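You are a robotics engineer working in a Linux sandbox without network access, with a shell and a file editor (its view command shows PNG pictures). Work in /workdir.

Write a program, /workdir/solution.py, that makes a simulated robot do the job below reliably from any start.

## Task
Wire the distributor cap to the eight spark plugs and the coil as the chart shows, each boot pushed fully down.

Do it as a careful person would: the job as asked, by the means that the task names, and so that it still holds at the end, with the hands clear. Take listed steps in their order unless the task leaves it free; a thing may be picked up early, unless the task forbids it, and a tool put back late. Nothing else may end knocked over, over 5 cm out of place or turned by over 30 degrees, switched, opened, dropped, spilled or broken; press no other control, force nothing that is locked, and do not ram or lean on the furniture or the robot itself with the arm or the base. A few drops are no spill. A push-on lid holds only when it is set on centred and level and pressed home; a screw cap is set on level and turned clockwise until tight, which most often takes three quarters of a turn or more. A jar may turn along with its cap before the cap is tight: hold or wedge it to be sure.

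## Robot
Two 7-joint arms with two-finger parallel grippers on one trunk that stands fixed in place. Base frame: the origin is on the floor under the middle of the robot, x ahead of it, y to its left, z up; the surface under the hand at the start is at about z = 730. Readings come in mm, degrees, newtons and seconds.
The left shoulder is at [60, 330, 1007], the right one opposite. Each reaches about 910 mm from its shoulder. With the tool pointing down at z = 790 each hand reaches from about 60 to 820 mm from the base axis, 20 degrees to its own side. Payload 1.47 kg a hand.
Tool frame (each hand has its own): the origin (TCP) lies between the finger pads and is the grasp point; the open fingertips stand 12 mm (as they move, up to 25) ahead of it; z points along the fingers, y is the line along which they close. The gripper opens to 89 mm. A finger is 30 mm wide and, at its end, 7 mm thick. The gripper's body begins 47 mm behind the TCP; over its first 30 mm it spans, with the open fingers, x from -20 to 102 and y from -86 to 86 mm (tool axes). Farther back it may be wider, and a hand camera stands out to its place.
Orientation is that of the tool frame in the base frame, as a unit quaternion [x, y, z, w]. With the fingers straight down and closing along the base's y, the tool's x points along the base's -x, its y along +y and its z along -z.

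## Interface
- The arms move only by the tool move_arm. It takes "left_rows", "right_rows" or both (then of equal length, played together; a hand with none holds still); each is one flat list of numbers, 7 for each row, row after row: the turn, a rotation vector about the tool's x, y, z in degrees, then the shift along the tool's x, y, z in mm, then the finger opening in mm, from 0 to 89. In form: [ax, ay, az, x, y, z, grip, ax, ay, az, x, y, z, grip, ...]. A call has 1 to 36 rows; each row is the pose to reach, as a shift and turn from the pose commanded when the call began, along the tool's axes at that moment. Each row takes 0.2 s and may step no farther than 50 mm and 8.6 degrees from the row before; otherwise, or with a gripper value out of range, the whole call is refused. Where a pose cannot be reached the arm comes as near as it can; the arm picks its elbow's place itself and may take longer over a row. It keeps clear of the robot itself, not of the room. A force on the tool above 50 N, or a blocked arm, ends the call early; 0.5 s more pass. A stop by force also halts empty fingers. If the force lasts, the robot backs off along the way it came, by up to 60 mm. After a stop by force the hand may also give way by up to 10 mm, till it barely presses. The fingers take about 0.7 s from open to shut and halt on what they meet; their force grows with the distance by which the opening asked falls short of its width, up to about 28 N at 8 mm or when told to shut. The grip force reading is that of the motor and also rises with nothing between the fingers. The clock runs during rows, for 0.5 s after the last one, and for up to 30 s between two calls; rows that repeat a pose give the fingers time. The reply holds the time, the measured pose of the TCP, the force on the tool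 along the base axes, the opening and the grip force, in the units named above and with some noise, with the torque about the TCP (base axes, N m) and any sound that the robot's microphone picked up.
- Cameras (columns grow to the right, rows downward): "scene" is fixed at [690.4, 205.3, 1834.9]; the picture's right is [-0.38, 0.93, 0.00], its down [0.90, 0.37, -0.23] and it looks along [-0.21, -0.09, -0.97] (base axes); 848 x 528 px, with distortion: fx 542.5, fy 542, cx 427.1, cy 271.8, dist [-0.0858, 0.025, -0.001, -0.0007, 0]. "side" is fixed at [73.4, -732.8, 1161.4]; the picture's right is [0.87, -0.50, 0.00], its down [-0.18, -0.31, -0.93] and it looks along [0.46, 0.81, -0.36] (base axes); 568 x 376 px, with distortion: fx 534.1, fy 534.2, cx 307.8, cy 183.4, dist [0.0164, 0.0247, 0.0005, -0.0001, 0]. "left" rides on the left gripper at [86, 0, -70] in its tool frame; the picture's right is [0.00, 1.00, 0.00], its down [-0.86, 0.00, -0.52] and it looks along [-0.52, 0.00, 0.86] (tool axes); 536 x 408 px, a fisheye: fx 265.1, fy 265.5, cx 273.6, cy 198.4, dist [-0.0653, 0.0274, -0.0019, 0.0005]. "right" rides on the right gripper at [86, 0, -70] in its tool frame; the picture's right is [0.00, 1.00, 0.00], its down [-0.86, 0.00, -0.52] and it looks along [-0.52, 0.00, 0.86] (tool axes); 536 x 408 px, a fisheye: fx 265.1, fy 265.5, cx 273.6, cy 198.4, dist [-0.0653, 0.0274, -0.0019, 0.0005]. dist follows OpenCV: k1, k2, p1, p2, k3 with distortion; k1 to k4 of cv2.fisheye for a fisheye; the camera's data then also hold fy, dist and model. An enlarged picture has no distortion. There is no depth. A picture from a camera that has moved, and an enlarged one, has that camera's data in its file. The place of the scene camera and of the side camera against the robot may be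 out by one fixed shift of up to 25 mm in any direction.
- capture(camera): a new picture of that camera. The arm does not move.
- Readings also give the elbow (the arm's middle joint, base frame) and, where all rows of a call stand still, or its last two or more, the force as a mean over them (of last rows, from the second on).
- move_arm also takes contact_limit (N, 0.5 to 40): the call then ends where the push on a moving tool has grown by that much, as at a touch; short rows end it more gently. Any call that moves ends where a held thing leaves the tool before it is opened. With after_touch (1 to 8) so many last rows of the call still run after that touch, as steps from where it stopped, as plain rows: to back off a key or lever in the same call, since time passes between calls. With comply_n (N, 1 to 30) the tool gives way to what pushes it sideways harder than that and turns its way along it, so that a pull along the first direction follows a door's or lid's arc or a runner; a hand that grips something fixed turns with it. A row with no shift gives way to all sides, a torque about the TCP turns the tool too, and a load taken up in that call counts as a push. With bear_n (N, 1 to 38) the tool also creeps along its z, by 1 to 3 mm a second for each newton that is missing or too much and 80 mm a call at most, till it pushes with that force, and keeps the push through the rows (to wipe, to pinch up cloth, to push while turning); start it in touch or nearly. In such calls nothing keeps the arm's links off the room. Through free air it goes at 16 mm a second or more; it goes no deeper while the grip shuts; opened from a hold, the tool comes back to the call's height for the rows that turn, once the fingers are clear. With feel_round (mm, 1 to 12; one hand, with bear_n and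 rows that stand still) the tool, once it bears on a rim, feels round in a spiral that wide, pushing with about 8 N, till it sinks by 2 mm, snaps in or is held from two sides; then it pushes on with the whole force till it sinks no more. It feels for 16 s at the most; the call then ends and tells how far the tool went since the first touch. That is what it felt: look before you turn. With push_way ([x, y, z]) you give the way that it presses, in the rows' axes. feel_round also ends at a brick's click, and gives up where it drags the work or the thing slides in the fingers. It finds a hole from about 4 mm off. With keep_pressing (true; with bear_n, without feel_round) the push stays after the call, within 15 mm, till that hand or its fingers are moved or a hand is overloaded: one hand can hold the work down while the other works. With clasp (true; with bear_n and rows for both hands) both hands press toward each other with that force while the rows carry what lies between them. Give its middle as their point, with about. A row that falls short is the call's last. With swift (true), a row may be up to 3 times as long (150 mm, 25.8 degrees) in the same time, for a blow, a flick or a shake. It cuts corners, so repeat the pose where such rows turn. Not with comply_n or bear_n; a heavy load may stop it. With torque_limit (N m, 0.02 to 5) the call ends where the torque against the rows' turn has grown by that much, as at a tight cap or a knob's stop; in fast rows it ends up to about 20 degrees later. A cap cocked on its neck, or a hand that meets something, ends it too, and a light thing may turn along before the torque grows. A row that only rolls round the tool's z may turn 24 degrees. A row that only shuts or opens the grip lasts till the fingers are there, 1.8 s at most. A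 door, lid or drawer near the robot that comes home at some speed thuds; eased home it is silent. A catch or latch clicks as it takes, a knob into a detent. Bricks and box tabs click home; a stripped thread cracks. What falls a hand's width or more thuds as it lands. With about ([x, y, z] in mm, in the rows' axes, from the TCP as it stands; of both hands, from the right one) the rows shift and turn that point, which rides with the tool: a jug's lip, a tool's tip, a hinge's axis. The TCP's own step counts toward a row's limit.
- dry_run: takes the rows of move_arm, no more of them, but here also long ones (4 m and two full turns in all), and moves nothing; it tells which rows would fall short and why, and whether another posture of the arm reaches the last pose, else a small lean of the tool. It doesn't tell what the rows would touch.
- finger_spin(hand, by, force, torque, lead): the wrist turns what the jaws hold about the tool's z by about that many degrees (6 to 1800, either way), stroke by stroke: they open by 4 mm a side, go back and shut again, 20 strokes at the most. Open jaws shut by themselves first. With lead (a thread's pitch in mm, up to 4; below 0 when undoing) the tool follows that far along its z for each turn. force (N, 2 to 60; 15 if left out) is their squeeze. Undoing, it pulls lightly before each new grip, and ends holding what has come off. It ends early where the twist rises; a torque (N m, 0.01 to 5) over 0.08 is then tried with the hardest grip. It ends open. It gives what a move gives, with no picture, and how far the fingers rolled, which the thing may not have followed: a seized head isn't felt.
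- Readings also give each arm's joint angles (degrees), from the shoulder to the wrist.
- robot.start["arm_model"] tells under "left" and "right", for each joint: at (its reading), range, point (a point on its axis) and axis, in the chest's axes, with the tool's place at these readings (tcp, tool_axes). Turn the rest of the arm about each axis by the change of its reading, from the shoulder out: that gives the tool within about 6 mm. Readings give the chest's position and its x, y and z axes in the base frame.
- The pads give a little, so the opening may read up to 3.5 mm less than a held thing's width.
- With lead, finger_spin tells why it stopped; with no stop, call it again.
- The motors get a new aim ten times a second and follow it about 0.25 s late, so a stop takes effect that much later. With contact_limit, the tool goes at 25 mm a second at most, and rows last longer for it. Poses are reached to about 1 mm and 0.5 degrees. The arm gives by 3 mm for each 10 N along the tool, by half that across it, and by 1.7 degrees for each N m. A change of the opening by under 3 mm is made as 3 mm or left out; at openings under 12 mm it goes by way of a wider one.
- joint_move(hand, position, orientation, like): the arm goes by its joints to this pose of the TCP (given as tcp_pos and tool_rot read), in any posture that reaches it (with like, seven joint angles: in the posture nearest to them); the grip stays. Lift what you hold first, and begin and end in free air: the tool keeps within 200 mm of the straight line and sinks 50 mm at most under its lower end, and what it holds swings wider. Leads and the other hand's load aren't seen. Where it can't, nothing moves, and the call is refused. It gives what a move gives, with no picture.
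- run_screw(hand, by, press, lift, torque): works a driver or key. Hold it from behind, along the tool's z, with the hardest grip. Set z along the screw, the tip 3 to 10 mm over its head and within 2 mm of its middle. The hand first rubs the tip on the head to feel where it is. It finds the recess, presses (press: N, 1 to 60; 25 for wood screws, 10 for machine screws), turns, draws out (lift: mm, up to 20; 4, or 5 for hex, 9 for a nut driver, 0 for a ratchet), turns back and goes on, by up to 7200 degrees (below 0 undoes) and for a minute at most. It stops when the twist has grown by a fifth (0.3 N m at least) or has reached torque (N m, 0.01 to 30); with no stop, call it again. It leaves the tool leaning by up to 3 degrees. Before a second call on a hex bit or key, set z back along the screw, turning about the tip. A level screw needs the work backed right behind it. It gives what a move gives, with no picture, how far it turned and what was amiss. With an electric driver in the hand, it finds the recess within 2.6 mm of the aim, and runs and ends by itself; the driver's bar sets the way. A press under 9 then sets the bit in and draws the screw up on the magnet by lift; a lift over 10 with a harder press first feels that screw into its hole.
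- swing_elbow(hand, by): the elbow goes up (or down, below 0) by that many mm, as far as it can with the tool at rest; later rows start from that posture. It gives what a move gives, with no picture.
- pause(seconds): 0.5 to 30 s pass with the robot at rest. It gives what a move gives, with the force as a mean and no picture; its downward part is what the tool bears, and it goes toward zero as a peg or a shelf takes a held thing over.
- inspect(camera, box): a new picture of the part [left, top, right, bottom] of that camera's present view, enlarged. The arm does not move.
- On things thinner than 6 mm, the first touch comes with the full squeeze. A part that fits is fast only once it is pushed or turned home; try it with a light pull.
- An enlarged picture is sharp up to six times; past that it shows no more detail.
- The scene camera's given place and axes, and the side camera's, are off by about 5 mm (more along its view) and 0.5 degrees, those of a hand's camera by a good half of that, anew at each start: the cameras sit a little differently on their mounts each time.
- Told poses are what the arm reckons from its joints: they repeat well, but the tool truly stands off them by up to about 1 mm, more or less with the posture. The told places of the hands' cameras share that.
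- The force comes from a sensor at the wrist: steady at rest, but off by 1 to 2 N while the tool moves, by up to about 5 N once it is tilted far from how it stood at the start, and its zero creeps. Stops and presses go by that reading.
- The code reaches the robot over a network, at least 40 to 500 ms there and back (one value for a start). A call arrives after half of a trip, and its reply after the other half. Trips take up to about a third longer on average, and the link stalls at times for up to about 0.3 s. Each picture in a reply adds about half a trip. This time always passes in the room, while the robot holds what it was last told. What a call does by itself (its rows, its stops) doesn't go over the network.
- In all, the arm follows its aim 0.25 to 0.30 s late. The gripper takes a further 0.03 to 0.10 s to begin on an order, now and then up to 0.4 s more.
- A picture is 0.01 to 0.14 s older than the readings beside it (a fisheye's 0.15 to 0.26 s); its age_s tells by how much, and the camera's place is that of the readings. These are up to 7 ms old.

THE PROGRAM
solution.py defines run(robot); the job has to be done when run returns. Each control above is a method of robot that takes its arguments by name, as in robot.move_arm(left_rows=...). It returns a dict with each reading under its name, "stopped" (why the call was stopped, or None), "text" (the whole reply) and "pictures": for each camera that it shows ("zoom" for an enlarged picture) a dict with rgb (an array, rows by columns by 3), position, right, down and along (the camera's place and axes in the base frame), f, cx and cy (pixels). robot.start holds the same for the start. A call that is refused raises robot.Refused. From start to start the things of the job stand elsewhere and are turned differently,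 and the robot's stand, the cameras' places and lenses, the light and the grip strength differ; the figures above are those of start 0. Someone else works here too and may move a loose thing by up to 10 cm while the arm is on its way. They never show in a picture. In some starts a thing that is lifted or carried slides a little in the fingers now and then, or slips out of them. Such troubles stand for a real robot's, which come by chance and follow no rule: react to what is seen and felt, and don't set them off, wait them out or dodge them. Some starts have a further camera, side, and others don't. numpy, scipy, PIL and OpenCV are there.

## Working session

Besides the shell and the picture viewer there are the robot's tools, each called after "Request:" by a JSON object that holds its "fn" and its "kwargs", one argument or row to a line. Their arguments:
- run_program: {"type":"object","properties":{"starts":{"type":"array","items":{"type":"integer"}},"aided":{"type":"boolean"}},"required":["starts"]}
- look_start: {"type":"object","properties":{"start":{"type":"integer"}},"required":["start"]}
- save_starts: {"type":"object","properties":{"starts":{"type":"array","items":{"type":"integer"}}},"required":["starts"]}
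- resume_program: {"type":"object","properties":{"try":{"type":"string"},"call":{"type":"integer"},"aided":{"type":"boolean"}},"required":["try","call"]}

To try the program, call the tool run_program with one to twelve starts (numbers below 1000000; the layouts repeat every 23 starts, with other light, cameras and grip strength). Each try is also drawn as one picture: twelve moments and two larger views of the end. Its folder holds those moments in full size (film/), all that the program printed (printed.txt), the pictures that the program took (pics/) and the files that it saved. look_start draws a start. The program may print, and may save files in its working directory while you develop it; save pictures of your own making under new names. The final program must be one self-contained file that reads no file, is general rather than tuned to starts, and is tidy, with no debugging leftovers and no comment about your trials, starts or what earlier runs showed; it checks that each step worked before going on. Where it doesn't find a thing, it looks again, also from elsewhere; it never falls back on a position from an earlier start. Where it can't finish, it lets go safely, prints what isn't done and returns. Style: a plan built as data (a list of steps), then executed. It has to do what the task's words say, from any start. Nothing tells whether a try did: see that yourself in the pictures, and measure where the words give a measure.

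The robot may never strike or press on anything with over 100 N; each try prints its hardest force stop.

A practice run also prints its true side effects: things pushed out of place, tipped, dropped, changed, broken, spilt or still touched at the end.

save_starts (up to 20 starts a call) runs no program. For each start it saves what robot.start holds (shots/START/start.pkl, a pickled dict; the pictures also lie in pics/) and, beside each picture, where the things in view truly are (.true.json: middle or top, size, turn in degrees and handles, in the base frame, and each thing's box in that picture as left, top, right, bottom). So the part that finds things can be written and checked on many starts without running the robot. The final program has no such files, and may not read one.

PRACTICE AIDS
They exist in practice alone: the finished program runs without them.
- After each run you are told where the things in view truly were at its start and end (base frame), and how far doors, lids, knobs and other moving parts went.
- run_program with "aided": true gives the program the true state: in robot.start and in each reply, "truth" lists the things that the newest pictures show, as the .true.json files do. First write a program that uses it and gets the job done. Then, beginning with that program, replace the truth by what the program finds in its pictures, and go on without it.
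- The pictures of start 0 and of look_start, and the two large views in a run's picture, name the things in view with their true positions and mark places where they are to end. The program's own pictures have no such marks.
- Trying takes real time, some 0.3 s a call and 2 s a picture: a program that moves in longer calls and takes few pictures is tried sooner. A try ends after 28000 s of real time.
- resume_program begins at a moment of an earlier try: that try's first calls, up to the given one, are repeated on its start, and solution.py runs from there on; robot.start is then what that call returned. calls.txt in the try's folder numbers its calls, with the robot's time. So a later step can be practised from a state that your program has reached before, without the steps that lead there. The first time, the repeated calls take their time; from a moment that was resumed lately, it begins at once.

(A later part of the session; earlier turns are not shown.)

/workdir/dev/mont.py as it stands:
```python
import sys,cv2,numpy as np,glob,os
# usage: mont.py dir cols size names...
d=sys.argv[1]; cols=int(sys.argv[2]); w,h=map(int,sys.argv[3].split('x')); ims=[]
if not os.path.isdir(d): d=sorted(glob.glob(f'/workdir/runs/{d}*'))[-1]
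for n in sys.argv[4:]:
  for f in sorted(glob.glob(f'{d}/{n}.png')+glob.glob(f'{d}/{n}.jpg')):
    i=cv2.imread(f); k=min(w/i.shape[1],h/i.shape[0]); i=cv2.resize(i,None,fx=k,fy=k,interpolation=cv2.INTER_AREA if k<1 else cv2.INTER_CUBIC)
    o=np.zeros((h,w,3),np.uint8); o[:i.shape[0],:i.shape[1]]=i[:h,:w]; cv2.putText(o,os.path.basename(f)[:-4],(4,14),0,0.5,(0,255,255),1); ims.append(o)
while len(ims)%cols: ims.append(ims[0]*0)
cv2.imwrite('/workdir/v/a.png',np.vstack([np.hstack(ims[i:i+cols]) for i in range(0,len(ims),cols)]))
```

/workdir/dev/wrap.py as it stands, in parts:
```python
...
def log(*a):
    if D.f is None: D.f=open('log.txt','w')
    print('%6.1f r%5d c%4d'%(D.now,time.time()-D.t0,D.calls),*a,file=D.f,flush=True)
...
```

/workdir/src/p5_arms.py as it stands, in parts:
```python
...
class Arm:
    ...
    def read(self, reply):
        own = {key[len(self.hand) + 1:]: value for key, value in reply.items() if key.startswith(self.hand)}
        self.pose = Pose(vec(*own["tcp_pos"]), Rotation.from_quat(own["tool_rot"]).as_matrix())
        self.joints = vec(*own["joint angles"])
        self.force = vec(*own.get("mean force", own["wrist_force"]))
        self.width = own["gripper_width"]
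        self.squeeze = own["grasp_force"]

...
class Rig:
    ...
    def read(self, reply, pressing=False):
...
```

```bash
cd /workdir && for d in runs/013_*; do grep -B9 "TROUBLE in catch the hanging" $d/log.txt | grep "found\|fit \[" | cut -c1-150 | sed "s/^/${d##*_} /"; done | head -70; echo; grep -A22 "> hang plug 5" runs/013_start16/log.txt | cut -c1-170
```

```text
start11  240.4 r  470 c 151   found black mid [-88.9 -66.7 214.8] ax [ 0.53  0.13 -0.84] s 0.43
start11  240.4 r  470 c 151   found black mid [-140.3  -11.3  261.7] ax [ 0.48 -0.25 -0.84] s 0.42
start11  240.4 r  470 c 151   found black mid [-79.8  -8.  233.3] ax [ 0.76 -0.06 -0.64] s 0.38
start11  240.4 r  470 c 151   fit [46, 47] black mid [-122.3   -5.4  243.6] ax [-0.58  0.16 -0.8 ] s 0.40 moved [ 0.3 -0.4  1.1] 11.9
start11  245.7 r  486 c 155   fit [48, 49] black mid [-126.9   -5.5  245.3] ax [-0.81  0.09 -0.58] s 0.08 moved [-8.8 -1.1  5.7] 19.0
start11  530.2 r 1253 c 345   found black mid [-99.2 -74.5 229.5] ax [-0.75 -0.32 -0.58] s 0.44
start11  530.2 r 1253 c 345   fit [97, 98] black mid [-82.5 -10.2 210.3] ax [ 0.01  0.04 -1.  ] s 0.31 moved [ 1.7  3.4 -0.5] 8.3
start11  535.0 r 1267 c 349   fit [99, 100] black mid [-86.7  -7.1 211.8] ax [-0.56  0.17 -0.81] s 0.17 moved [-14.3   5.8   4.8] 35.4
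start11 1072.1 r 2898 c 726   found black mid [-107.3  -21.4  203. ] ax [-0.21  0.2  -0.96] s 0.42
start11 1072.1 r 2898 c 726   fit [194, 195] black mid [-128.3   -5.6  246.2] ax [-0.75  0.21 -0.63] s 0.36 moved [-4.8 -2.3 -0.3] 17.5
start11 1078.0 r 2918 c 730   fit [196, 197] black mid [-127.2   -3.3  245.5] ax [-0.76  0.2  -0.61] s 0.06 moved [ 0.9  2.2 -0.4] 1.5
start12  203.2 r  422 c 148   found black mid [-44.2  -2.8 184.1] ax [ 0.68  0.4  -0.62] s 0.39
start12  203.2 r  422 c 148   fit [46, 47] black mid [-108.3  -77.7  233.5] ax [ 0.62  0.22 -0.76] s 0.33 moved [ 4.7  0.7 -2.2] 2.8
start12  210.7 r  441 c 152   fit [48, 49] black mid [-107.8  -80.4  235.4] ax [ 0.61  0.24 -0.76] s 0.04 moved [ 0.  -2.4  1.9] 1.3
start12  449.2 r 1112 c 341   found black mid [-85.7 -68.2 211.3] ax [ 0.56  0.16 -0.81] s 0.42
start12  449.2 r 1112 c 341   fit [97, 98] black mid [-94.   -5.6 234. ] ax [-0.42  0.18 -0.89] s 0.40 moved [-5.5 -5.4 -3.4] 20.0
start12  453.6 r 1131 c 345   fit [99, 100] black mid [-95.3  -2.3 232. ] ax [-0.35  0.04 -0.94] s 0.11 moved [ 0.1  0.7 -2.8] 9.4
start12  467.2 r 1179 c 353   found black mid [-91.   36.3 222.3] ax [ 0.02  0.17 -0.99] s 0.53
start12  467.2 r 1179 c 353   fit [102, 103] black mid [-117.6   28.   238. ] ax [-0.06 -0.05 -1.  ] s 0.35 moved [ 0.2  0.9 -1.3] 5.6
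start12  470.9 r 1191 c 357   fit [104, 105] black mid [-118.3   29.9  238.8] ax [ 0.    0.05 -1.  ] s 0.29 moved [1.  3.7 0.8] 7.1
start12  484.6 r 1235 c 365   found black mid [-68.6 -24.4 188.6] ax [ 0.63  0.15 -0.76] s 0.48
start12  484.6 r 1236 c 365   fit [107, 108] black mid [-89.7 -44.5 222.8] ax [-0.1   0.01 -1.  ] s 0.51 moved [ 4.8  1.9 -2.4] 4.8
start12  489.4 r 1248 c 369   fit [109, 110] black mid [-95.6 -46.2 222.2] ax [-0.24 -0.05 -0.97] s 0.35 moved [-8.8 -1.7 -0.1] 8.9
start12  503.6 r 1296 c 378   found black mid [-88.6 -77.  227.5] ax [-0.62 -0.38 -0.69] s 0.37
start12  503.6 r 1296 c 378   fit [112, 113] black mid [-38.9   7.4 207.3] ax [ 0.6  -0.11 -0.79] s 0.27 moved [ 8.4  1.5 -5. ] 4.1
start12  508.2 r 1312 c 382   fit [114, 115] black mid [-38.8   8.2 207.4] ax [ 0.61 -0.07 -0.79] s 0.01 moved [0.6 1.5 0.1] 2.3
start12  964.7 r 2805 c 753   found black mid [-104.7  -79.3  188.2] ax [ 0.28 -0.03 -0.96] s 0.40
start12  964.7 r 2805 c 753   fit [209, 210] black mid [-142.8   -7.4  255.7] ax [-0.31  0.3  -0.9 ] s 0.33 moved [ 4.1  0.9 -5. ] 5.1
start12  968.9 r 2820 c 757   fit [211, 212] black mid [-142.8   -3.9  254. ] ax [-0.17  0.34 -0.93] s 0.15 moved [ 3.1  3.8 -2.2] 8.4
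start13  731.4 r 1869 c 545   found black mid [-79.7  -1.  187.5] ax [-0.19  0.15 -0.97] s 0.44
start13  731.4 r 1869 c 545   fit [145, 146] black mid [-106.8    6.   232.9] ax [-0.07 -0.12 -0.99] s 0.54 moved [ 6.   5.1 -3.4] 17.1
start13  735.6 r 1884 c 549   fit [147, 148] black mid [-102.2    7.3  225.6] ax [-0.18 -0.09 -0.98] s 0.24 moved [ 2.9  1.2 -7.1] 6.7
start13  749.7 r 1927 c 557   found black mid [-83.7 -68.1 223. ] ax [-0.46 -0.58 -0.67] s 0.47
start13  749.7 r 1927 c 557   fit [150, 151] black mid [-125.3  -66.4  236.7] ax [ 0.64  0.31 -0.7 ] s 0.18 moved [ 5.6 -2.9 -4.1] 16.8
start13  754.9 r 1943 c 561   fit [152, 153] black mid [-120.9  -63.7  239.2] ax [ 0.66  0.21 -0.72] s 0.38 moved [ 4.8 -0.2  2.2] 5.5
start14  730.4 r 1813 c 442   found black mid [-69.9 -89.9 286. ] ax [ 0.27 -0.78 -0.56] s 0.37
start14  730.4 r 1813 c 442   fit [123, 124] black mid [-77.4 -28.9 220.5] ax [-0.15  0.16 -0.97] s 0.36 moved [ 7.6 -2.2 -2.5] 11.1
start14  736.6 r 1834 c 446   fit [125, 126] black mid [-75.9 -26.2 213.2] ax [-0.22  0.08 -0.97] s 0.12 moved [ 0.1  1.2 -7.2] 6.3
start14  759.0 r 1910 c 454   found black mid [-88.  -15.5 185.4] ax [-0.42 -0.2  -0.89] s 0.45
start14  759.0 r 1910 c 454   fit [128, 129] black mid [-135.9  -76.4  245.3] ax [-0.08 -0.05 -1.  ] s 0.31 moved [ 4.8 -1.5 -4. ] 3.1
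start14  764.0 r 1923 c 458   fit [130, 131] black mid [-121.7  -75.1  236.6] ax [-0.16 -0.07 -0.98] s 0.25 moved [12.5  1.8 -8.4] 5.0
start15  725.9 r 1707 c 431   found black mid [-93.5 -46.6 229.3] ax [ 0.45 -0.01 -0.89] s 0.39
start15  725.9 r 1707 c 431   found black mid [-86.1 -32.4 204.5] ax [ 0.39 -0.03 -0.92] s 0.37
start15  725.9 r 1707 c 431   fit [116, 117] black mid [-147.4  -41.3  251.8] ax [ 0.69 -0.34 -0.64] s 0.34 moved [3.8 3.5 3.3] 9.1
start15  729.6 r 1719 c 433 REFUSED joint_move it found no way there; nothing moved
start15  735.3 r 1734 c 435   fit [118, 119] black mid [-148.8  -44.1  252.6] ax [ 0.55 -0.41 -0.72] s 0.14 moved [-4.  -3.8 -0.7] 10.1
start15 1312.6 r 3334 c 784   found black mid [-79.5   5.6 217.6] ax [ 0.01  0.55 -0.84] s 0.45
start15 1312.6 r 3334 c 784   fit [211, 212] black mid [-110.6    1.4  189.6] ax [ 0.71  0.05 -0.7 ] s 0.32 moved [-8.9  4.5  6.4] 12.2
start15 1320.9 r 3359 c 788   fit [213, 214] black mid [-110.    -1.1  187. ] ax [ 0.74 -0.03 -0.67] s 0.07 moved [ 0.8 -4.1 -2.1] 5.3
start16  536.0 r 1259 c 384   found black mid [-126.1  -61.2  246.2] ax [-0.4  -0.04 -0.92] s 0.83
start16  536.0 r 1259 c 384   found black mid [ -71.7 -111.5  203.6] ax [-0.15 -0.6  -0.79] s 0.49
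start16  536.0 r 1259 c 384   found black mid [-42.3 -59.6 199.7] ax [ 0.56 -0.03 -0.83] s 0.49
start16  536.0 r 1259 c 384   fit [101, 102] black mid [-125.3  -62.4  246.3] ax [-0.64  0.   -0.77] s 0.33 moved [-3.6  0.2  2.8] 16.3
start16  541.9 r 1280 c 388   fit [103, 104] black mid [-125.8  -64.1  246.5] ax [-0.08  0.1  -0.99] s 0.10 moved [ 9.5 -1.6 -3.9] 35.6
start16 1064.2 r 2864 c 795   found black mid [-135.8   -0.9  215. ] ax [-0.83 -0.07 -0.55] s 0.50
start16 1064.2 r 2864 c 795   fit [203, 204] black mid [-73.9 -59.5 207.6] ax [-0.07 -0.14 -0.99] s 0.36 moved [1.7 2.3 6. ] 32.7
start16 1068.8 r 2878 c 799   fit [205, 206] black mid [-73.  -60.7 207.8] ax [-0.51 -0.02 -0.86] s 0.18 moved [-6.8  2.2  2.5] 27.7
start3  723.1 r 1666 c 427   found black mid [-139.1  -27.6  255. ] ax [ 0.07  0.01 -1.  ] s 0.83
start3  723.1 r 1666 c 427   found black mid [-86.4  -2.6 184.5] ax [-0.4  -0.19 -0.9 ] s 0.47
start3  723.1 r 1666 c 427   found black mid [-59.6   4.6 187. ] ax [ 0.75  0.01 -0.66] s 0.38
start3  723.1 r 1666 c 427   fit [116, 117] black mid [-137.5  -28.6  254. ] ax [ 0.28 -0.01 -0.96] s 0.34 moved [ 4.7 -2.6 -0.3] 12.0
start3  728.8 r 1684 c 431   fit [118, 119] black mid [-131.8  -28.8  248.8] ax [ 0.34 -0.02 -0.94] s 0.31 moved [ 6.5 -1.9 -4.8] 3.7
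start8 1093.5 r 3065 c 827   found black mid [-104.4   -1.4  187.1] ax [ 0.32 -0.36 -0.88] s 0.47
start8 1093.5 r 3065 c 827   fit [211, 212] black mid [-130.4  -29.5  250.1] ax [-0.12 -0.01 -0.99] s 0.41 moved [4.2 2.9 2.7] 25.0
start8 1101.3 r 3088 c 831   fit [213, 214] black mid [-129.2  -31.2  244.3] ax [-0.22  0.05 -0.97] s 0.19 moved [-0.9 -0.4 -5.5] 7.1
start9 1034.5 r 2797 c 697   found black mid [-99.4   0.  194.4] ax [-0.34  0.3  -0.89] s 0.44
start9 1034.5 r 2797 c 697   fit [185, 186] black mid [-131.2   37.2  247.3] ax [-0.03 -0.09 -1.  ] s 0.36 moved [ 1.1 -4.2 -2.1] 10.3
start9 1039.0 r 2809 c 701   fit [187, 188] black mid [-123.4   39.   244.2] ax [ 0.36 -0.18 -0.91] s 0.36 moved [14.6 -1.1 -1.7] 23.4

 384.6 r  809 c 265 > hang plug 5 tower 5
 390.6 r  827 c 266   move_arm l p[ 454  369 1188] q[   3   -1  -28   86   31  113 -116] F[1 0 2] w13.6 n17 
 393.1 r  836 c 267   joint_move l p[ 414  123 1188] q[-12 -17  17 104  40  95 -92] F[2 0 2] w13.6 n0 
 393.1 r  838 c 268     TRUTH held left mid [-3.09  0.37 21.34] true [-4.49  0.11 23.01]
 393.1 r  838 c 268 look 77 measure_held left
 399.7 r  857 c 269   move_arm r p[ 306  -41 1100] q[-24 -81  43 140  59  78 158] F[ 0 -1  0] w88.3 n29 
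 399.7 r  859 c 270     TRUTH held left mid [-3.09  0.37 21.34] true [-4.84  0.09 22.9 ]
 399.7 r  859 c 270 look 78 view right
 405.6 r  878 c 271   joint_move r p[ 298   25 1099] q[ 34 -20  34 119 -25  72 -93] F[-1 -1  0] w88.3 n0 
 405.6 r  879 c 272     TRUTH held left mid [-3.09  0.37 21.34] true [-4.84  0.09 22.9 ]
 405.6 r  879 c 272 look 79 view right
 405.6 r  880 c 272   found black mid [-123.5  -13.6  245.1] ax [ 0.16  0.21 -0.96] s 0.85
 405.6 r  880 c 272   found black mid [-104.    -8.1  240.9] ax [ 0.6   0.33 -0.73] s 0.52
 405.6 r  880 c 272   found black mid [-87.4 -75.4 220.4] ax [-0.13 -0.19 -0.97] s 0.47
 405.6 r  880 c 272   fit [78, 79] black mid [-120.5  -12.4  241.7] ax [ 0.27  0.32 -0.91] s 0.47 moved [ 5.5  2.2 -2.3] 9.7
 407.6 r  885 c 273   move_arm r p[ 303   22 1048] q[ 27 -26  45 136 -42  56 -57] F[ 0 -1  0] w88.3 n5 
 407.6 r  886 c 274     TRUTH held left mid [-3.09  0.37 21.34] true [-4.92  0.11 22.85]
 407.6 r  886 c 274 look 80 view right
 410.0 r  892 c 275   move_arm r p[ 320  -33 1047] q[  47  -47    1  164  -48   14 -101] F[0 0 0] w88.3 n8 
 410.0 r  893 c 276     TRUTH held left mid [-3.09  0.37 21.34] true [-4.01 -0.09 23.61]
 410.0 r  893 c 276 look 81 view right
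 410.0 r  893 c 276   fit [80, 81] black mid [-118.1  -13.2  239.7] ax [ 0.44 -0.02 -0.9 ] s 0.58 moved [ 4.1 -7.7 -1.8] 21.9
 412.3 r  899 c 277   move_arm r p[ 312   30 1009] q[ 23 -16  55 136 -56  63 -64] F[ 0 -1  0] w49.7 n7 
```

```bash
cd /workdir && rm -f /tmp/e/*; i=0; for p in 11/f047_fit 11/f049_fit 12/f103_fit 12/f105_fit 16/f079_fit 16/f081_fit 14/f124_fit 14/f126_fit; do i=$((i+1)); cp runs/013_start$p.jpg /tmp/e/${i}_${p/\//_}.jpg; done; python3 dev/mont.py /tmp/e 2 900x450 '*'
```

```text
(no output)
```

View /workdir/v/a.png

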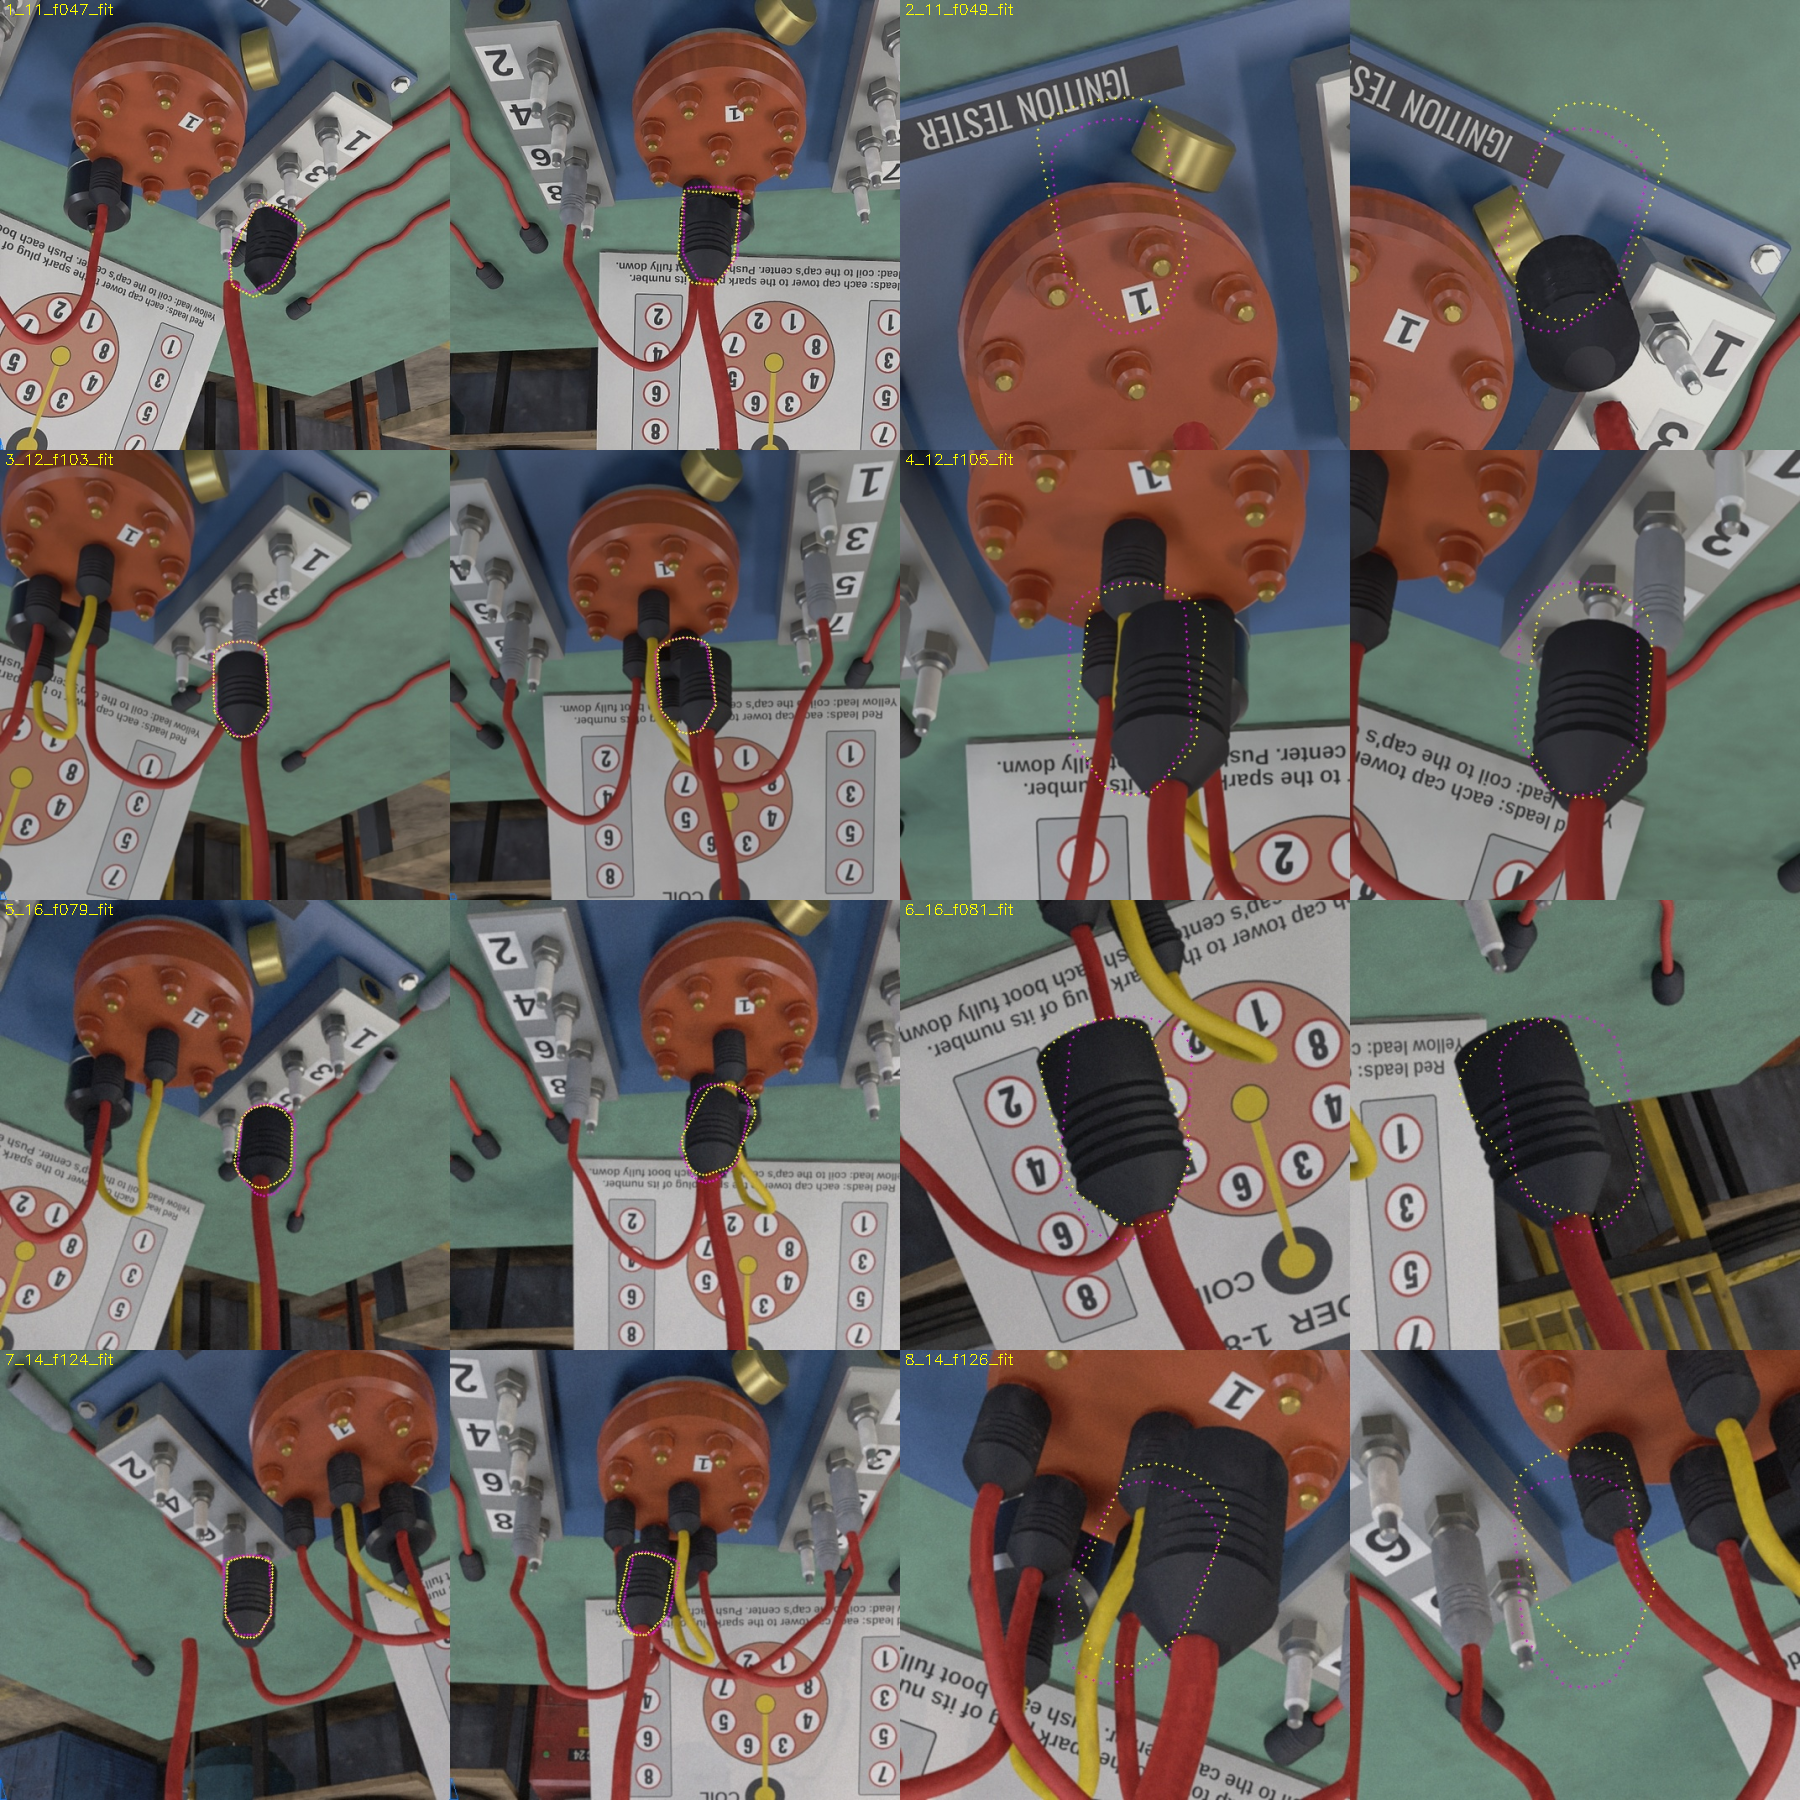

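```bash
cd /workdir && cat > dev/u11.py <<'EOF'
import sys,glob,re,numpy as np
rows=[]
for d in sorted(glob.glob(f'/workdir/runs/{sys.argv[1]}_*')):
    L=open(d+'/log.txt').read().splitlines()
    for i,l in enumerate(L):
        if '> hang' in l:
            mv=[];fits=[];t=None;te=None
            for m in L[i+1:]:
                if 'measure_held' in m and t is None: t=float(m.split()[0])
                elif t is None and ('move_arm' in m or 'joint_move' in m): mv.append('J' if 'joint' in m else 'm'+re.search(r' n(\d+)',m)[1])
                elif ' fit [' in m: fits.append(float(re.search(r' s ([\d.]+)',m)[1])); te=float(m.split()[0]); last=m
                if 'TROUBLE' in m or '> fit_inner' in m: break
            if len(fits)==2: rows.append((' '.join(x[0] for x in mv),d[-2:],l.split('hang')[1],mv,fits,round(te-t),re.search(r'mid (\[.*?\]) ax (\[.*?\])',last).groups()))
for k in sorted({r[0] for r in rows}):
    R=[r for r in rows if r[0]==k]; print(k,len(R),np.sort([r[4][1] for r in R]))
for r in rows:
    if 'coil' in r[2]: print(r[1:])
EOF
python3 dev/u11.py 013
```

```text
m 27 [0.01 0.07 0.24 0.25 0.29 0.35 0.38 0.68 0.71 0.74 0.74 0.76 0.76 0.76
 0.79 0.79 0.8  0.8  0.82 0.83 0.83 0.84 0.84 0.85 0.86 0.89 0.91]
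m J 26 [0.04 0.06 0.08 0.1  0.11 0.12 0.14 0.15 0.17 0.19 0.31 0.36 0.58 0.66
 0.67 0.76 0.78 0.81 0.85 0.86 0.87 0.89 0.89 0.91 0.91 0.91]
m J J J m 1 [0.8]
m J m 3 [0.18 0.44 0.91]
m m 56 [0.47 0.67 0.68 0.7  0.74 0.74 0.74 0.74 0.74 0.74 0.75 0.75 0.75 0.75
 0.76 0.76 0.76 0.76 0.76 0.77 0.77 0.77 0.78 0.79 0.79 0.79 0.79 0.79
 0.79 0.79 0.8  0.8  0.8  0.81 0.81 0.81 0.81 0.82 0.82 0.82 0.83 0.84
 0.84 0.84 0.85 0.85 0.85 0.85 0.86 0.87 0.87 0.89 0.89 0.89 0.91 0.92]
('t0', ' coil centre', ['m15', 'm5'], [0.78, 0.82], 17, ('[-99.4 -90.8 219.3]', '[ 0.09  0.15 -0.98]'))
('11', ' coil centre', ['m15', 'm5'], [0.69, 0.8], 17, ('[-117.6  -78.1  223.2]', '[-0.01  0.12 -0.99]'))
('12', ' coil centre', ['m14', 'm5'], [0.71, 0.76], 16, ('[-114.2  -74.9  218.9]', '[ 0.01  0.12 -0.99]'))
('13', ' coil centre', ['m16', 'm5'], [0.61, 0.78], 16, ('[-108.4  -99.5  214.5]', '[ 0.02  0.12 -0.99]'))
('14', ' coil centre', ['m20', 'm7'], [0.48, 0.47], 20, ('[-107.6  -15.9  212.6]', '[-0.04  0.11 -0.99]'))
('15', ' coil centre', ['m19', 'm7'], [0.69, 0.81], 19, ('[-114.1  -31.9  210.2]', '[ 0.02  0.09 -1.  ]'))
('16', ' coil centre', ['m23', 'm6'], [0.74, 0.82], 16, ('[-110.6  -48.8  212.3]', '[ 0.06  0.13 -0.99]'))
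('t2', ' coil centre', ['m21', 'm7'], [0.71, 0.85], 14, ('[-112.8  -31.7  217.9]', '[ 0.07  0.08 -0.99]'))
('t3', ' coil centre', ['m19', 'm7'], [0.61, 0.8], 18, ('[-112.5  -11.5  218.3]', '[ 0.04  0.09 -1.  ]'))
('t8', ' coil centre', ['m19', 'm7'], [0.67, 0.84], 16, ('[-112.5  -16.7  216.2]', '[ 0.04  0.1  -0.99]'))
('t9', ' coil centre', ['m20', 'm7'], [0.73, 0.7], 17, ('[-109.6  -34.3  212.7]', '[ 0.09  0.05 -1.  ]'))
```

```bash
cd /workdir && cat > dev/u12.py <<'EOF'
import sys,glob,re,numpy as np
np.set_printoptions(precision=1,suppress=True,linewidth=200)
for d in sorted(glob.glob(f'/workdir/runs/{sys.argv[1]}_*')):
    H={}; step=''; fn=''
    for l in open(d+'/log.txt'):
        if '> wire' in l: step=l.split('wire')[1].split()[2]
        if ' > ' in l: fn=l.split('> ')[1].split()[0]
        m=re.search(r'TRUTH held (\w+) mid \[(.*?)\] true (.*)',l)
        if m and fn!='push_home':
            mid=np.array(m[2].split(),float); T=[np.array(x.split(),float) for x in re.findall(r'\[(.*?)\]',m[3])]; t=min(T,key=lambda t:np.linalg.norm(t-mid))
            if np.linalg.norm(t-mid)<25: H.setdefault((step,m[1],m[2]),[]).append((fn,t-mid))
    print(d[-7:],' '.join('%s%s:%s'%(k[0][0],k[1][0],'%.0f'%max(np.linalg.norm(e-v[0][1]) for f,e in v)+v[0][0][0]+v[-1][0][0]) for k,v in H.items() if len(v)>1))
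EOF
python3 dev/u12.py 013; grep -A40 "> hang plug 2" runs/013_start9/log.txt | cut -c1-190 | grep -v "move_arm\|look" ; grep  "press tower 2\|wall tower 2\|CENTRE tower 2" runs/013_start9/log.txt | cut -c1-190
```

```text
_start0 6r:2tf 6l:1hf 5l:1tf 5r:1hf 7l:2tf 7r:1hf 8r:2tf 8l:1hf 1l:2tf 1r:1hf
_start1 
start11 5l:2tf 5r:1hf 7l:1tf 7r:0hf 8r:1tf 8l:1hf 1l:2tf 1r:1hf 2r:1tf 2l:1hf
start12 3l:1tf 3r:0hf 5l:2tf 5r:1hf 4r:1tf 4l:1hf 8r:1tf 8l:1hf 1l:1tf 1r:1hf
start13 6r:1tf 6l:1hf 5l:3tf 5r:1hf 7l:2tf 7r:1hf 8r:3tf 8l:0hf 1l:2tf 1r:1hf
start14 3l:2tf 3r:1hf 4r:1tf 4l:1hf 7l:2tf 7r:1hf
start15 5l:1tf 5r:0hf 7l:1tf 7r:1hf 8r:1tf 8l:1hf 2r:2tf 2l:1hf
start16 5l:1tf 5r:1hf 7l:2tf 7r:1hf 8r:1tf 8l:1hf 1l:2tf 1r:1hf 2r:2tf 2l:1hf
_start2 8r:2tf 8l:1hf
_start3 5l:1tf 5r:1hf 7l:1tf 7r:1hf 8r:1tf 8l:1hf 1l:1tf 1r:1hf 2r:1tf 2l:1hf
_start8 3l:1tf 3r:1hf 5l:2tf 5r:1hf 7l:2tf 7r:1hf 8r:1tf 8l:0hf 2r:1tf 2l:1hf
_start9 3l:1tf 3r:1hf 4r:2tf 4l:1hf 7l:1tf 7r:1hf 8r:2tf 8l:1hf 1l:1tf 1r:1hf
1168.7 r 3170 c 792 > hang plug 2 tower 2
1176.9 r 3196 c 794   joint_move r p[ 368 -148 1188] q[ 52 -39 -27 121  13  76 -58] F[-2 -1 -1] w12.7 n0 
1190.5 r 3242 c 799   joint_move l p[ 279  -27 1101] q[  37  -27   30  126  -21   64 -107] F[-1  0  0] w88.7 n0 
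1190.5 r 3243 c 800   found black mid [-96.8 -49.3 235.9] ax [ 0.23  0.07 -0.97] s 0.83
1190.5 r 3243 c 800   found black mid [-84.4 -50.4 214. ] ax [ 0.47 -0.69 -0.55] s 0.66
1190.5 r 3243 c 800   found black mid [-96.1 -14.3 180.2] ax [ 0.71 -0.19 -0.68] s 0.59
1190.5 r 3243 c 800   fit [213, 214] black mid [-95.1 -49.4 233.9] ax [ 0.04 -0.03 -1.  ] s 0.71 moved [-1.9 -1.7 -2.5] 12.3
1194.9 r 3257 c 804   fit [215, 216] black mid [-103.   -47.4  234.2] ax [-0.23 -0.07 -0.97] s 0.44 moved [-12.6   2.4   0.9] 15.9
1200.4 r 3275 c 809 > fit_inner
1204.7 r 3296 c 811 > fit tower 2
1206.0 r 3308 c 814 > enter tower 2
1209.3 r 3321 c 816    enter tower 2 0 0 False [-0.45  0.43 -3.23] [-0.1  0.2  0.2] 22.8
1212.2 r 3335 c 817    wall tower 2 1 False 7.1 [ 6.2   2.83 -3.86] [-1.5 -0.5 -0.1] 22.8
1216.8 r 3355 c 818    wall tower 2 -1 False -7.2 [-7.15 -2.18 -3.83] [0.1 0.1 0.2] 22.8
1220.6 r 3373 c 820    wall tower 2 1 False 7.5 [-2.62  7.81 -2.84] [ 0.1 -0.6  0.6] 22.8
1212.2 r 3335 c 817    wall tower 2 1 False 7.1 [ 6.2   2.83 -3.86] [-1.5 -0.5 -0.1] 22.8
1216.8 r 3355 c 818    wall tower 2 -1 False -7.2 [-7.15 -2.18 -3.83] [0.1 0.1 0.2] 22.8
1220.6 r 3373 c 820    wall tower 2 1 False 7.5 [-2.62  7.81 -2.84] [ 0.1 -0.6  0.6] 22.8
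1225.4 r 3391 c 821    wall tower 2 -1 False -7.6 [ 2.25 -6.37 -2.93] [-0.8  0.7  0.6] 22.8
1226.3 r 3395 c 822    CENTRE tower 2 along -0.8 across 0.7 [-1.05  0.38 -3.53] [-0.3  0.2 -0.5]
1227.2 r 3398 c 823    press tower 2 lag [ 0.04 -0.16 -0.5 ] at [-1.17  0.57 90.97] [-0.5  0.3  0.3] tilt [0. 0. 0.] 22.8 
1228.2 r 3402 c 824    press tower 2 lag [-0.76 -0.5  -1.4 ] at [-0.45  1.05 87.9 ] [0.2 0.8 1.4] tilt [-0.02 -0.11  0.1 ] 22.8 
1229.1 r 3406 c 825    press tower 2 lag [-0.92  0.26 -4.8 ] at [-0.06  0.51 87.37] [-0.8  2.2  6.7] tilt [ 0.01 -0.36  0.11] 22.8 
1230.0 r 3411 c 826    press tower 2 lag [-2.18  0.2  -5.9 ] at [ 1.12  1.15 84.54] [ 0.4  3.  10.2] tilt [ 0.01 -0.62  0.22] 22.8 
1231.0 r 3415 c 827    press tower 2 lag [-2.2  0.6 -9.4] at [ 1.11  1.16 83.96] [-0.9  3.  14.5] tilt [-0.17 -0.39 -0.07] 22.8 
1232.0 r 3419 c 828    press tower 2 lag [ -2.38   1.2  -12.9 ] at [ 1.24  1.21 83.54] [-3.6  6.1 22.5] tilt [-0.17 -0.64  0.05] 22.8 
1232.9 r 3424 c 829    press tower 2 lag [ -3.1    2.42 -16.8 ] at [ 1.17  1.17 83.4 ] [-3.2  5.9 28.9] tilt [-0.15 -0.5  -0.07] 22.8 
1233.9 r 3428 c 830    press tower 2 lag [ -3.74   3.5  -20.7 ] at [ 1.37  1.25 83.4 ] [-4.2  7.  35.6] tilt [-0.21 -0.87 -0.1 ] 22.8 
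1234.8 r 3433 c 831    press tower 2 lag [ -4.88   4.9  -23.1 ] at [ 1.41  1.23 83.16] [-2.6  4.9 36.8] tilt [-0.31 -0.41  0.01] 22.8 
1235.8 r 3438 c 832    press tower 2 lag [ -4.5    5.98 -17.5 ] at [ 0.56  0.86 75.05] [ 1.7 -0.1 25.1] tilt [-0.39 -0.38 -0.51] 22.8 
1236.8 r 3442 c 833    press tower 2 lag [ -4.36   6.26 -21.3 ] at [ 0.51  0.92 74.77] [-1.   2.  32.4] tilt [0. 0. 0.] 22.8 
1237.8 r 3447 c 834    press tower 2 lag [ -4.56   6.66 -23.5 ] at [ 0.64  0.96 74.54] [-2.3  3.3 36.2] tilt [-0.   -0.26  0.11] 22.8 
1238.7 r 3451 c 835    press tower 2 lag [ -4.72   7.32 -20.2 ] at [ 0.15  0.53 68.58] [-0.3  0.2 29.8] tilt [-0.61  0.17 -0.07] 22.8 
1239.7 r 3456 c 836    press tower 2 lag [ -4.78   7.36 -24.1 ] at [ 0.22  0.55 68.52] [-2.3  4.1 38.3] tilt [-0.59  0.03 -0.06] 22.8 
1240.6 r 3461 c 837    press tower 2 lag [ -5.24   8.28 -26.6 ] at [ 0.27  0.54 68.55] [-2.2  4.5 41.8] tilt [-0.5  -0.07  0.08] 22.8 
```

```bash
cd /workdir && cat > dev/u13.py <<'EOF'
import sys,glob,re,numpy as np
np.set_printoptions(precision=0,suppress=True,linewidth=200)
for d in sorted(glob.glob(f'/workdir/runs/{sys.argv[1]}_*')):
    out={'t':[],'p':[],'c':[]}; F=[]; C={'t':[],'p':[],'c':[]}; W={'t':[],'p':[],'c':[]}; walls=[]
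    for l in open(d+'/log.txt'):
        m=re.search(r'press (\w+).*? at \[(.*?)\] \[(.*?)\]',l)
        if m:
            if 'snap' in l and F is not None: out[m[1][0]].append(max(F+[0])); F=None
            elif F is not None: F.append(float(m[3].split()[2]))
        m=re.search(r'wall (\w+).*?(True|False) (\S+)',l)
        if m: walls.append((m[2]=='True',float(m[3])))
        m=re.search(r'CENTRE (\w+).*?\[(.*?)\]',l)
        if m: C[m[1][0]].append(np.hypot(*map(float,m[2].split()[:2]))); W[m[1][0]].append(sum(w[0] for w in walls)); walls=[]
        if 'RESULT' in l: F=[]
    print(d[-7:],'F',*[np.array(v) for v in out.values()],'| centre',*[np.array(v) for v in C.values()],'walls',*[''.join(map(str,v)) for v in W.values()])
EOF
python3 dev/u13.py 013; grep -h " enter .*True" runs/013*/log.txt | cut -c20-150 | head -20; grep  "press tower 5\|wall tower 5\|CENTRE tower 5\|enter tower 5" runs/013_start16/log.txt | cut -c20-190
```

```text
_start0 F [21. 17. 16. 22. 12. 22. 21. 25.] [22. 23. 26. 21. 26. 25. 21. 25.] [12. 20.] | centre [2. 2. 1. 1. 1. 1. 1. 3.] [1. 1. 2. 0. 1. 1. 2. 1.] [3. 2.] walls 43444443 44444444 24
_start1 F [] [] [] | centre [] [] [] walls   
start11 F [19. 20. 13. 12. 16. 10. 13. 15.] [23. 27. 37. 26. 32. 37. 24. 26.] [14. 15.] | centre [2. 1. 2. 1. 2. 1. 2. 1.] [3. 1. 2. 1. 2. 3. 2. 1.] [1. 2.] walls 44344444 44444444 42
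start12 F [24. 13. 12. 17. 14. 21. 20. 12.] [20. 25. 22. 25. 22. 25. 18. 23.] [15. 21.] | centre [1. 1. 2. 4. 1. 1. 1. 1.] [1. 3. 1. 1. 2. 2. 4. 1.] [1. 1.] walls 44434444 44444444 43
start13 F [20. 22. 12. 12. 14. 24. 12. 40.] [20. 20. 37. 21. 26. 31. 20. 36.] [17. 18.] | centre [5. 2. 2. 2. 3. 1. 2. 1.] [2. 1. 0. 3. 1. 2. 3. 2.] [2. 3.] walls 43444444 44444444 34
start14 F [20. 21. 23. 14. 23. 13.] [22. 30. 26. 24. 23. 34.] [12. 19.] | centre [1. 1. 1. 1. 1. 3.] [2. 2. 2. 1. 2. 2.] [2. 2.] walls 444443 444444 33
start15 F [18. 20. 16. 21. 21. 14. 17.] [18. 19. 25. 21. 26. 28. 20.] [15. 33.] | centre [1. 2. 1. 2. 1. 2. 1.] [1. 2. 0. 2. 1. 2. 2.] [1. 2.] walls 4342444 4444444 44
start16 F [16. 24. 14. 14. 17. 13.] [21. 24. 37. 24. 23. 34. 38.] [21. 21.] | centre [2. 2. 1. 1. 1. 1. 1.] [2. 4. 1. 4. 1. 5. 4.] [5. 2.] walls 4443444 4443444 44
_start2 F [24. 13. 21.] [26. 24. 20.] [22. 14.] | centre [0. 0. 1.] [2. 3. 1.] [1. 1.] walls 444 444 44
_start3 F [18. 11. 16. 22. 12. 12. 25. 11.] [18. 20. 20. 27. 23. 26. 24. 23.] [17. 14.] | centre [1. 1. 1. 1. 1. 1. 1. 1.] [0. 2. 2. 1. 1. 1. 4. 2.] [0. 3.] walls 44444444 44444444 43
_start8 F [12. 20. 11. 14. 25. 12. 21. 20.] [24. 22. 25. 21. 24. 25. 35. 22.] [12. 14.] | centre [1. 2. 4. 1. 1. 1. 0. 3.] [1. 3. 3. 1. 2. 2. 4. 2.] [2. 3.] walls 44314443 44444444 33
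_start9 F [24. 16. 14. 16. 19. 12. 16.] [24. 20. 23. 26. 27. 25. 22. 25.] [19. 18.] | centre [1. 1. 1. 0. 3. 0. 1. 1.] [2. 2. 1. 3. 2. 1. 2. 5.] [1. 1.] walls 44444440 44444444 44
    enter plug 1 0 0 True [-0.29  0.26 -2.48] [-0.5 -0.4 -0.1] 18.7
    enter plug 1 -2.5 0 True [-0.14  2.33 -1.39] [0.  0.3 0.1] 18.7
    enter plug 1 2.5 0 True [-0.02 -2.32 -1.33] [ 0.1 -0.2 -0.1] 18.7
    enter plug 1 0 2.5 True [ 2.65  0.01 -0.04] [ 0.  -0.2 -0.1] 18.7
    enter coil 0 0 True [ 0.47  0.22 -2.55] [-0.5 -0.5  0.1] 22.7
    enter plug 4 0 0 True [-0.61  0.34 -0.66] [ 0.  -0.7  0.3] 18.9
    enter plug 2 0 0 True [-0.    0.07 -0.72] [-0.3 -0.1  0.1] 18.9
    enter plug 2 -2.5 0 True [-0.42 -2.27 -0.63] [-0.5 -0.1  0.1] 18.9
    enter plug 2 2.5 0 True [-0.58  2.09 -0.09] [ 0.1 -0.3  0. ] 18.9
    enter plug 3 0 0 True [-0.34 -0.32 -0.26] [-0.3 -0.1 -0.2] 18.9
    enter plug 7 0 0 True [-0.09 -0.3  -1.56] [ 0.3 -0.1 -0.1] 18.9
    enter coil 0 0 True [ 0.39  0.13 -2.09] [0.6 1.1 0.1] 22.9
    enter coil -2.5 0 True [-0.28 -1.83 -0.79] [0.2 0.5 1.2] 22.9
    enter tower 5 0 0 True [ 1.33 -0.82  0.73] [ 1.7 -0.8 -0.6] 22.1
    enter tower 5 -2.5 0 True [-1.67  0.63  3.  ] [-0.1 -0.2  0.9] 22.1
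    enter plug 5 0 0 True [ 0.77 -0.24  1.62] [-0.3  0.4  0. ] 18.9
    enter plug 5 -2.5 0 True [-0.33  2.51 -0.1 ] [-0.5 -0.1  0.4] 18.9
    enter plug 5 2.5 0 True [ 0.33 -2.8   2.24] [ 0.  -0.2  0.6] 18.9
    enter plug 5 0 2.5 True [ 2.62 -0.18  2.26] [-0.5  0.1  0.6] 18.9
    enter plug 1 0 0 True [-0.75 -0.54  0.36] [-0.1 -0.1  0. ] 18.9
 > enter tower 5
    enter tower 5 0 0 True [ 1.33 -0.82  0.73] [ 1.7 -0.8 -0.6] 22.1
    enter tower 5 -2.5 0 True [-1.67  0.63  3.  ] [-0.1 -0.2  0.9] 22.1
    enter tower 5 2.5 0 False [ 2.73 -0.51 -3.4 ] [ 0.1 -0.3  0.6] 22.1
    wall tower 5 1 True 0.8 [ 3.5  -0.83 -3.7 ] [-0.2  0.1  0.4] 22.1
    wall tower 5 -1 True -2.1 [ 0.62 -1.21 -3.2 ] [-0.7 -0.8  1.1] 22.1
    wall tower 5 1 True 0.4 [ 1.96 -0.99 -3.49] [-0.1 -0.6  0.9] 21.6
    wall tower 5 -1 True -0.1 [ 1.98 -1.1  -3.37] [-0.7  0.   0.2] 21.6
    CENTRE tower 5 along 1.8 across -0.9 [ 1.85 -1.11 -3.37] [-0.6 -0.1  0.2]
    press tower 5 lag [-0.22 -0.02 -3.8 ] at [ 2.09 -1.1  94.51] [-2.6 -2.   7. ] tilt [ 0.01 -0.25 -0.11] 21.6 
    press tower 5 lag [-1.94 -0.12 -6.7 ] at [ 3.53 -1.2  93.52] [-2.5 -3.4 11.8] tilt [-0.05 -0.61 -0.  ] 21.6 
    press tower 5 lag [-3.74 -0.6  -9.8 ] at [ 4.78 -1.07 92.58] [ 1.2 -1.8 14.1] tilt [ 0.18 -0.52  0.06] 21.6 
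    press tower 5 lag [ -4.6   -0.86 -12.7 ] at [ 5.94 -1.08 91.51] [ 0.8 -2.9 19.2] tilt [ 0.09 -0.62 -0.08] 21.6 
    press tower 5 lag [ -5.44  -1.54 -15.7 ] at [ 7.01 -1.04 90.56] [ 1.9 -2.7 22. ] tilt [-0.28 -0.74 -0.08] 21.6 
    press tower 5 lag [ -5.36  -3.08 -19.1 ] at [ 7.13  0.22 89.95] [-1.1 -3.6 28.6] tilt [ 0.02 -0.73  0.14] 22.1 
    press tower 5 lag [ -5.68  -4.5  -22.6 ] at [ 7.21  0.85 89.49] [-2.  -3.6 33.7] tilt [-0.07 -0.87 -0.01] 22.1 
    press tower 5 lag [ -6.18  -5.62 -24.8 ] at [ 7.1   1.38 89.11] [-2.  -2.8 36.7] tilt [ 0.2  -0.63 -0.04] 22.1 
    press tower 5 lag [ -6.68  -6.48 -27.1 ] at [ 7.23  1.69 88.95] [-2.8 -2.4 39.4] tilt [ 0.23 -0.78 -0.16] 22.1 
    press tower 5 lag [ -7.24  -7.06 -29.5 ] at [ 7.15  1.76 88.81] [-1.5 -1.5 41.6] tilt [-0.01 -0.62  0.25] 22.3 
    press tower 5 lag [ -7.34  -7.06 -30.8 ] at [ 6.8   1.43 87.51] [-2.6 -3.2 43.3] tilt [-0.01 -0.25  0.36] 22.8 
```

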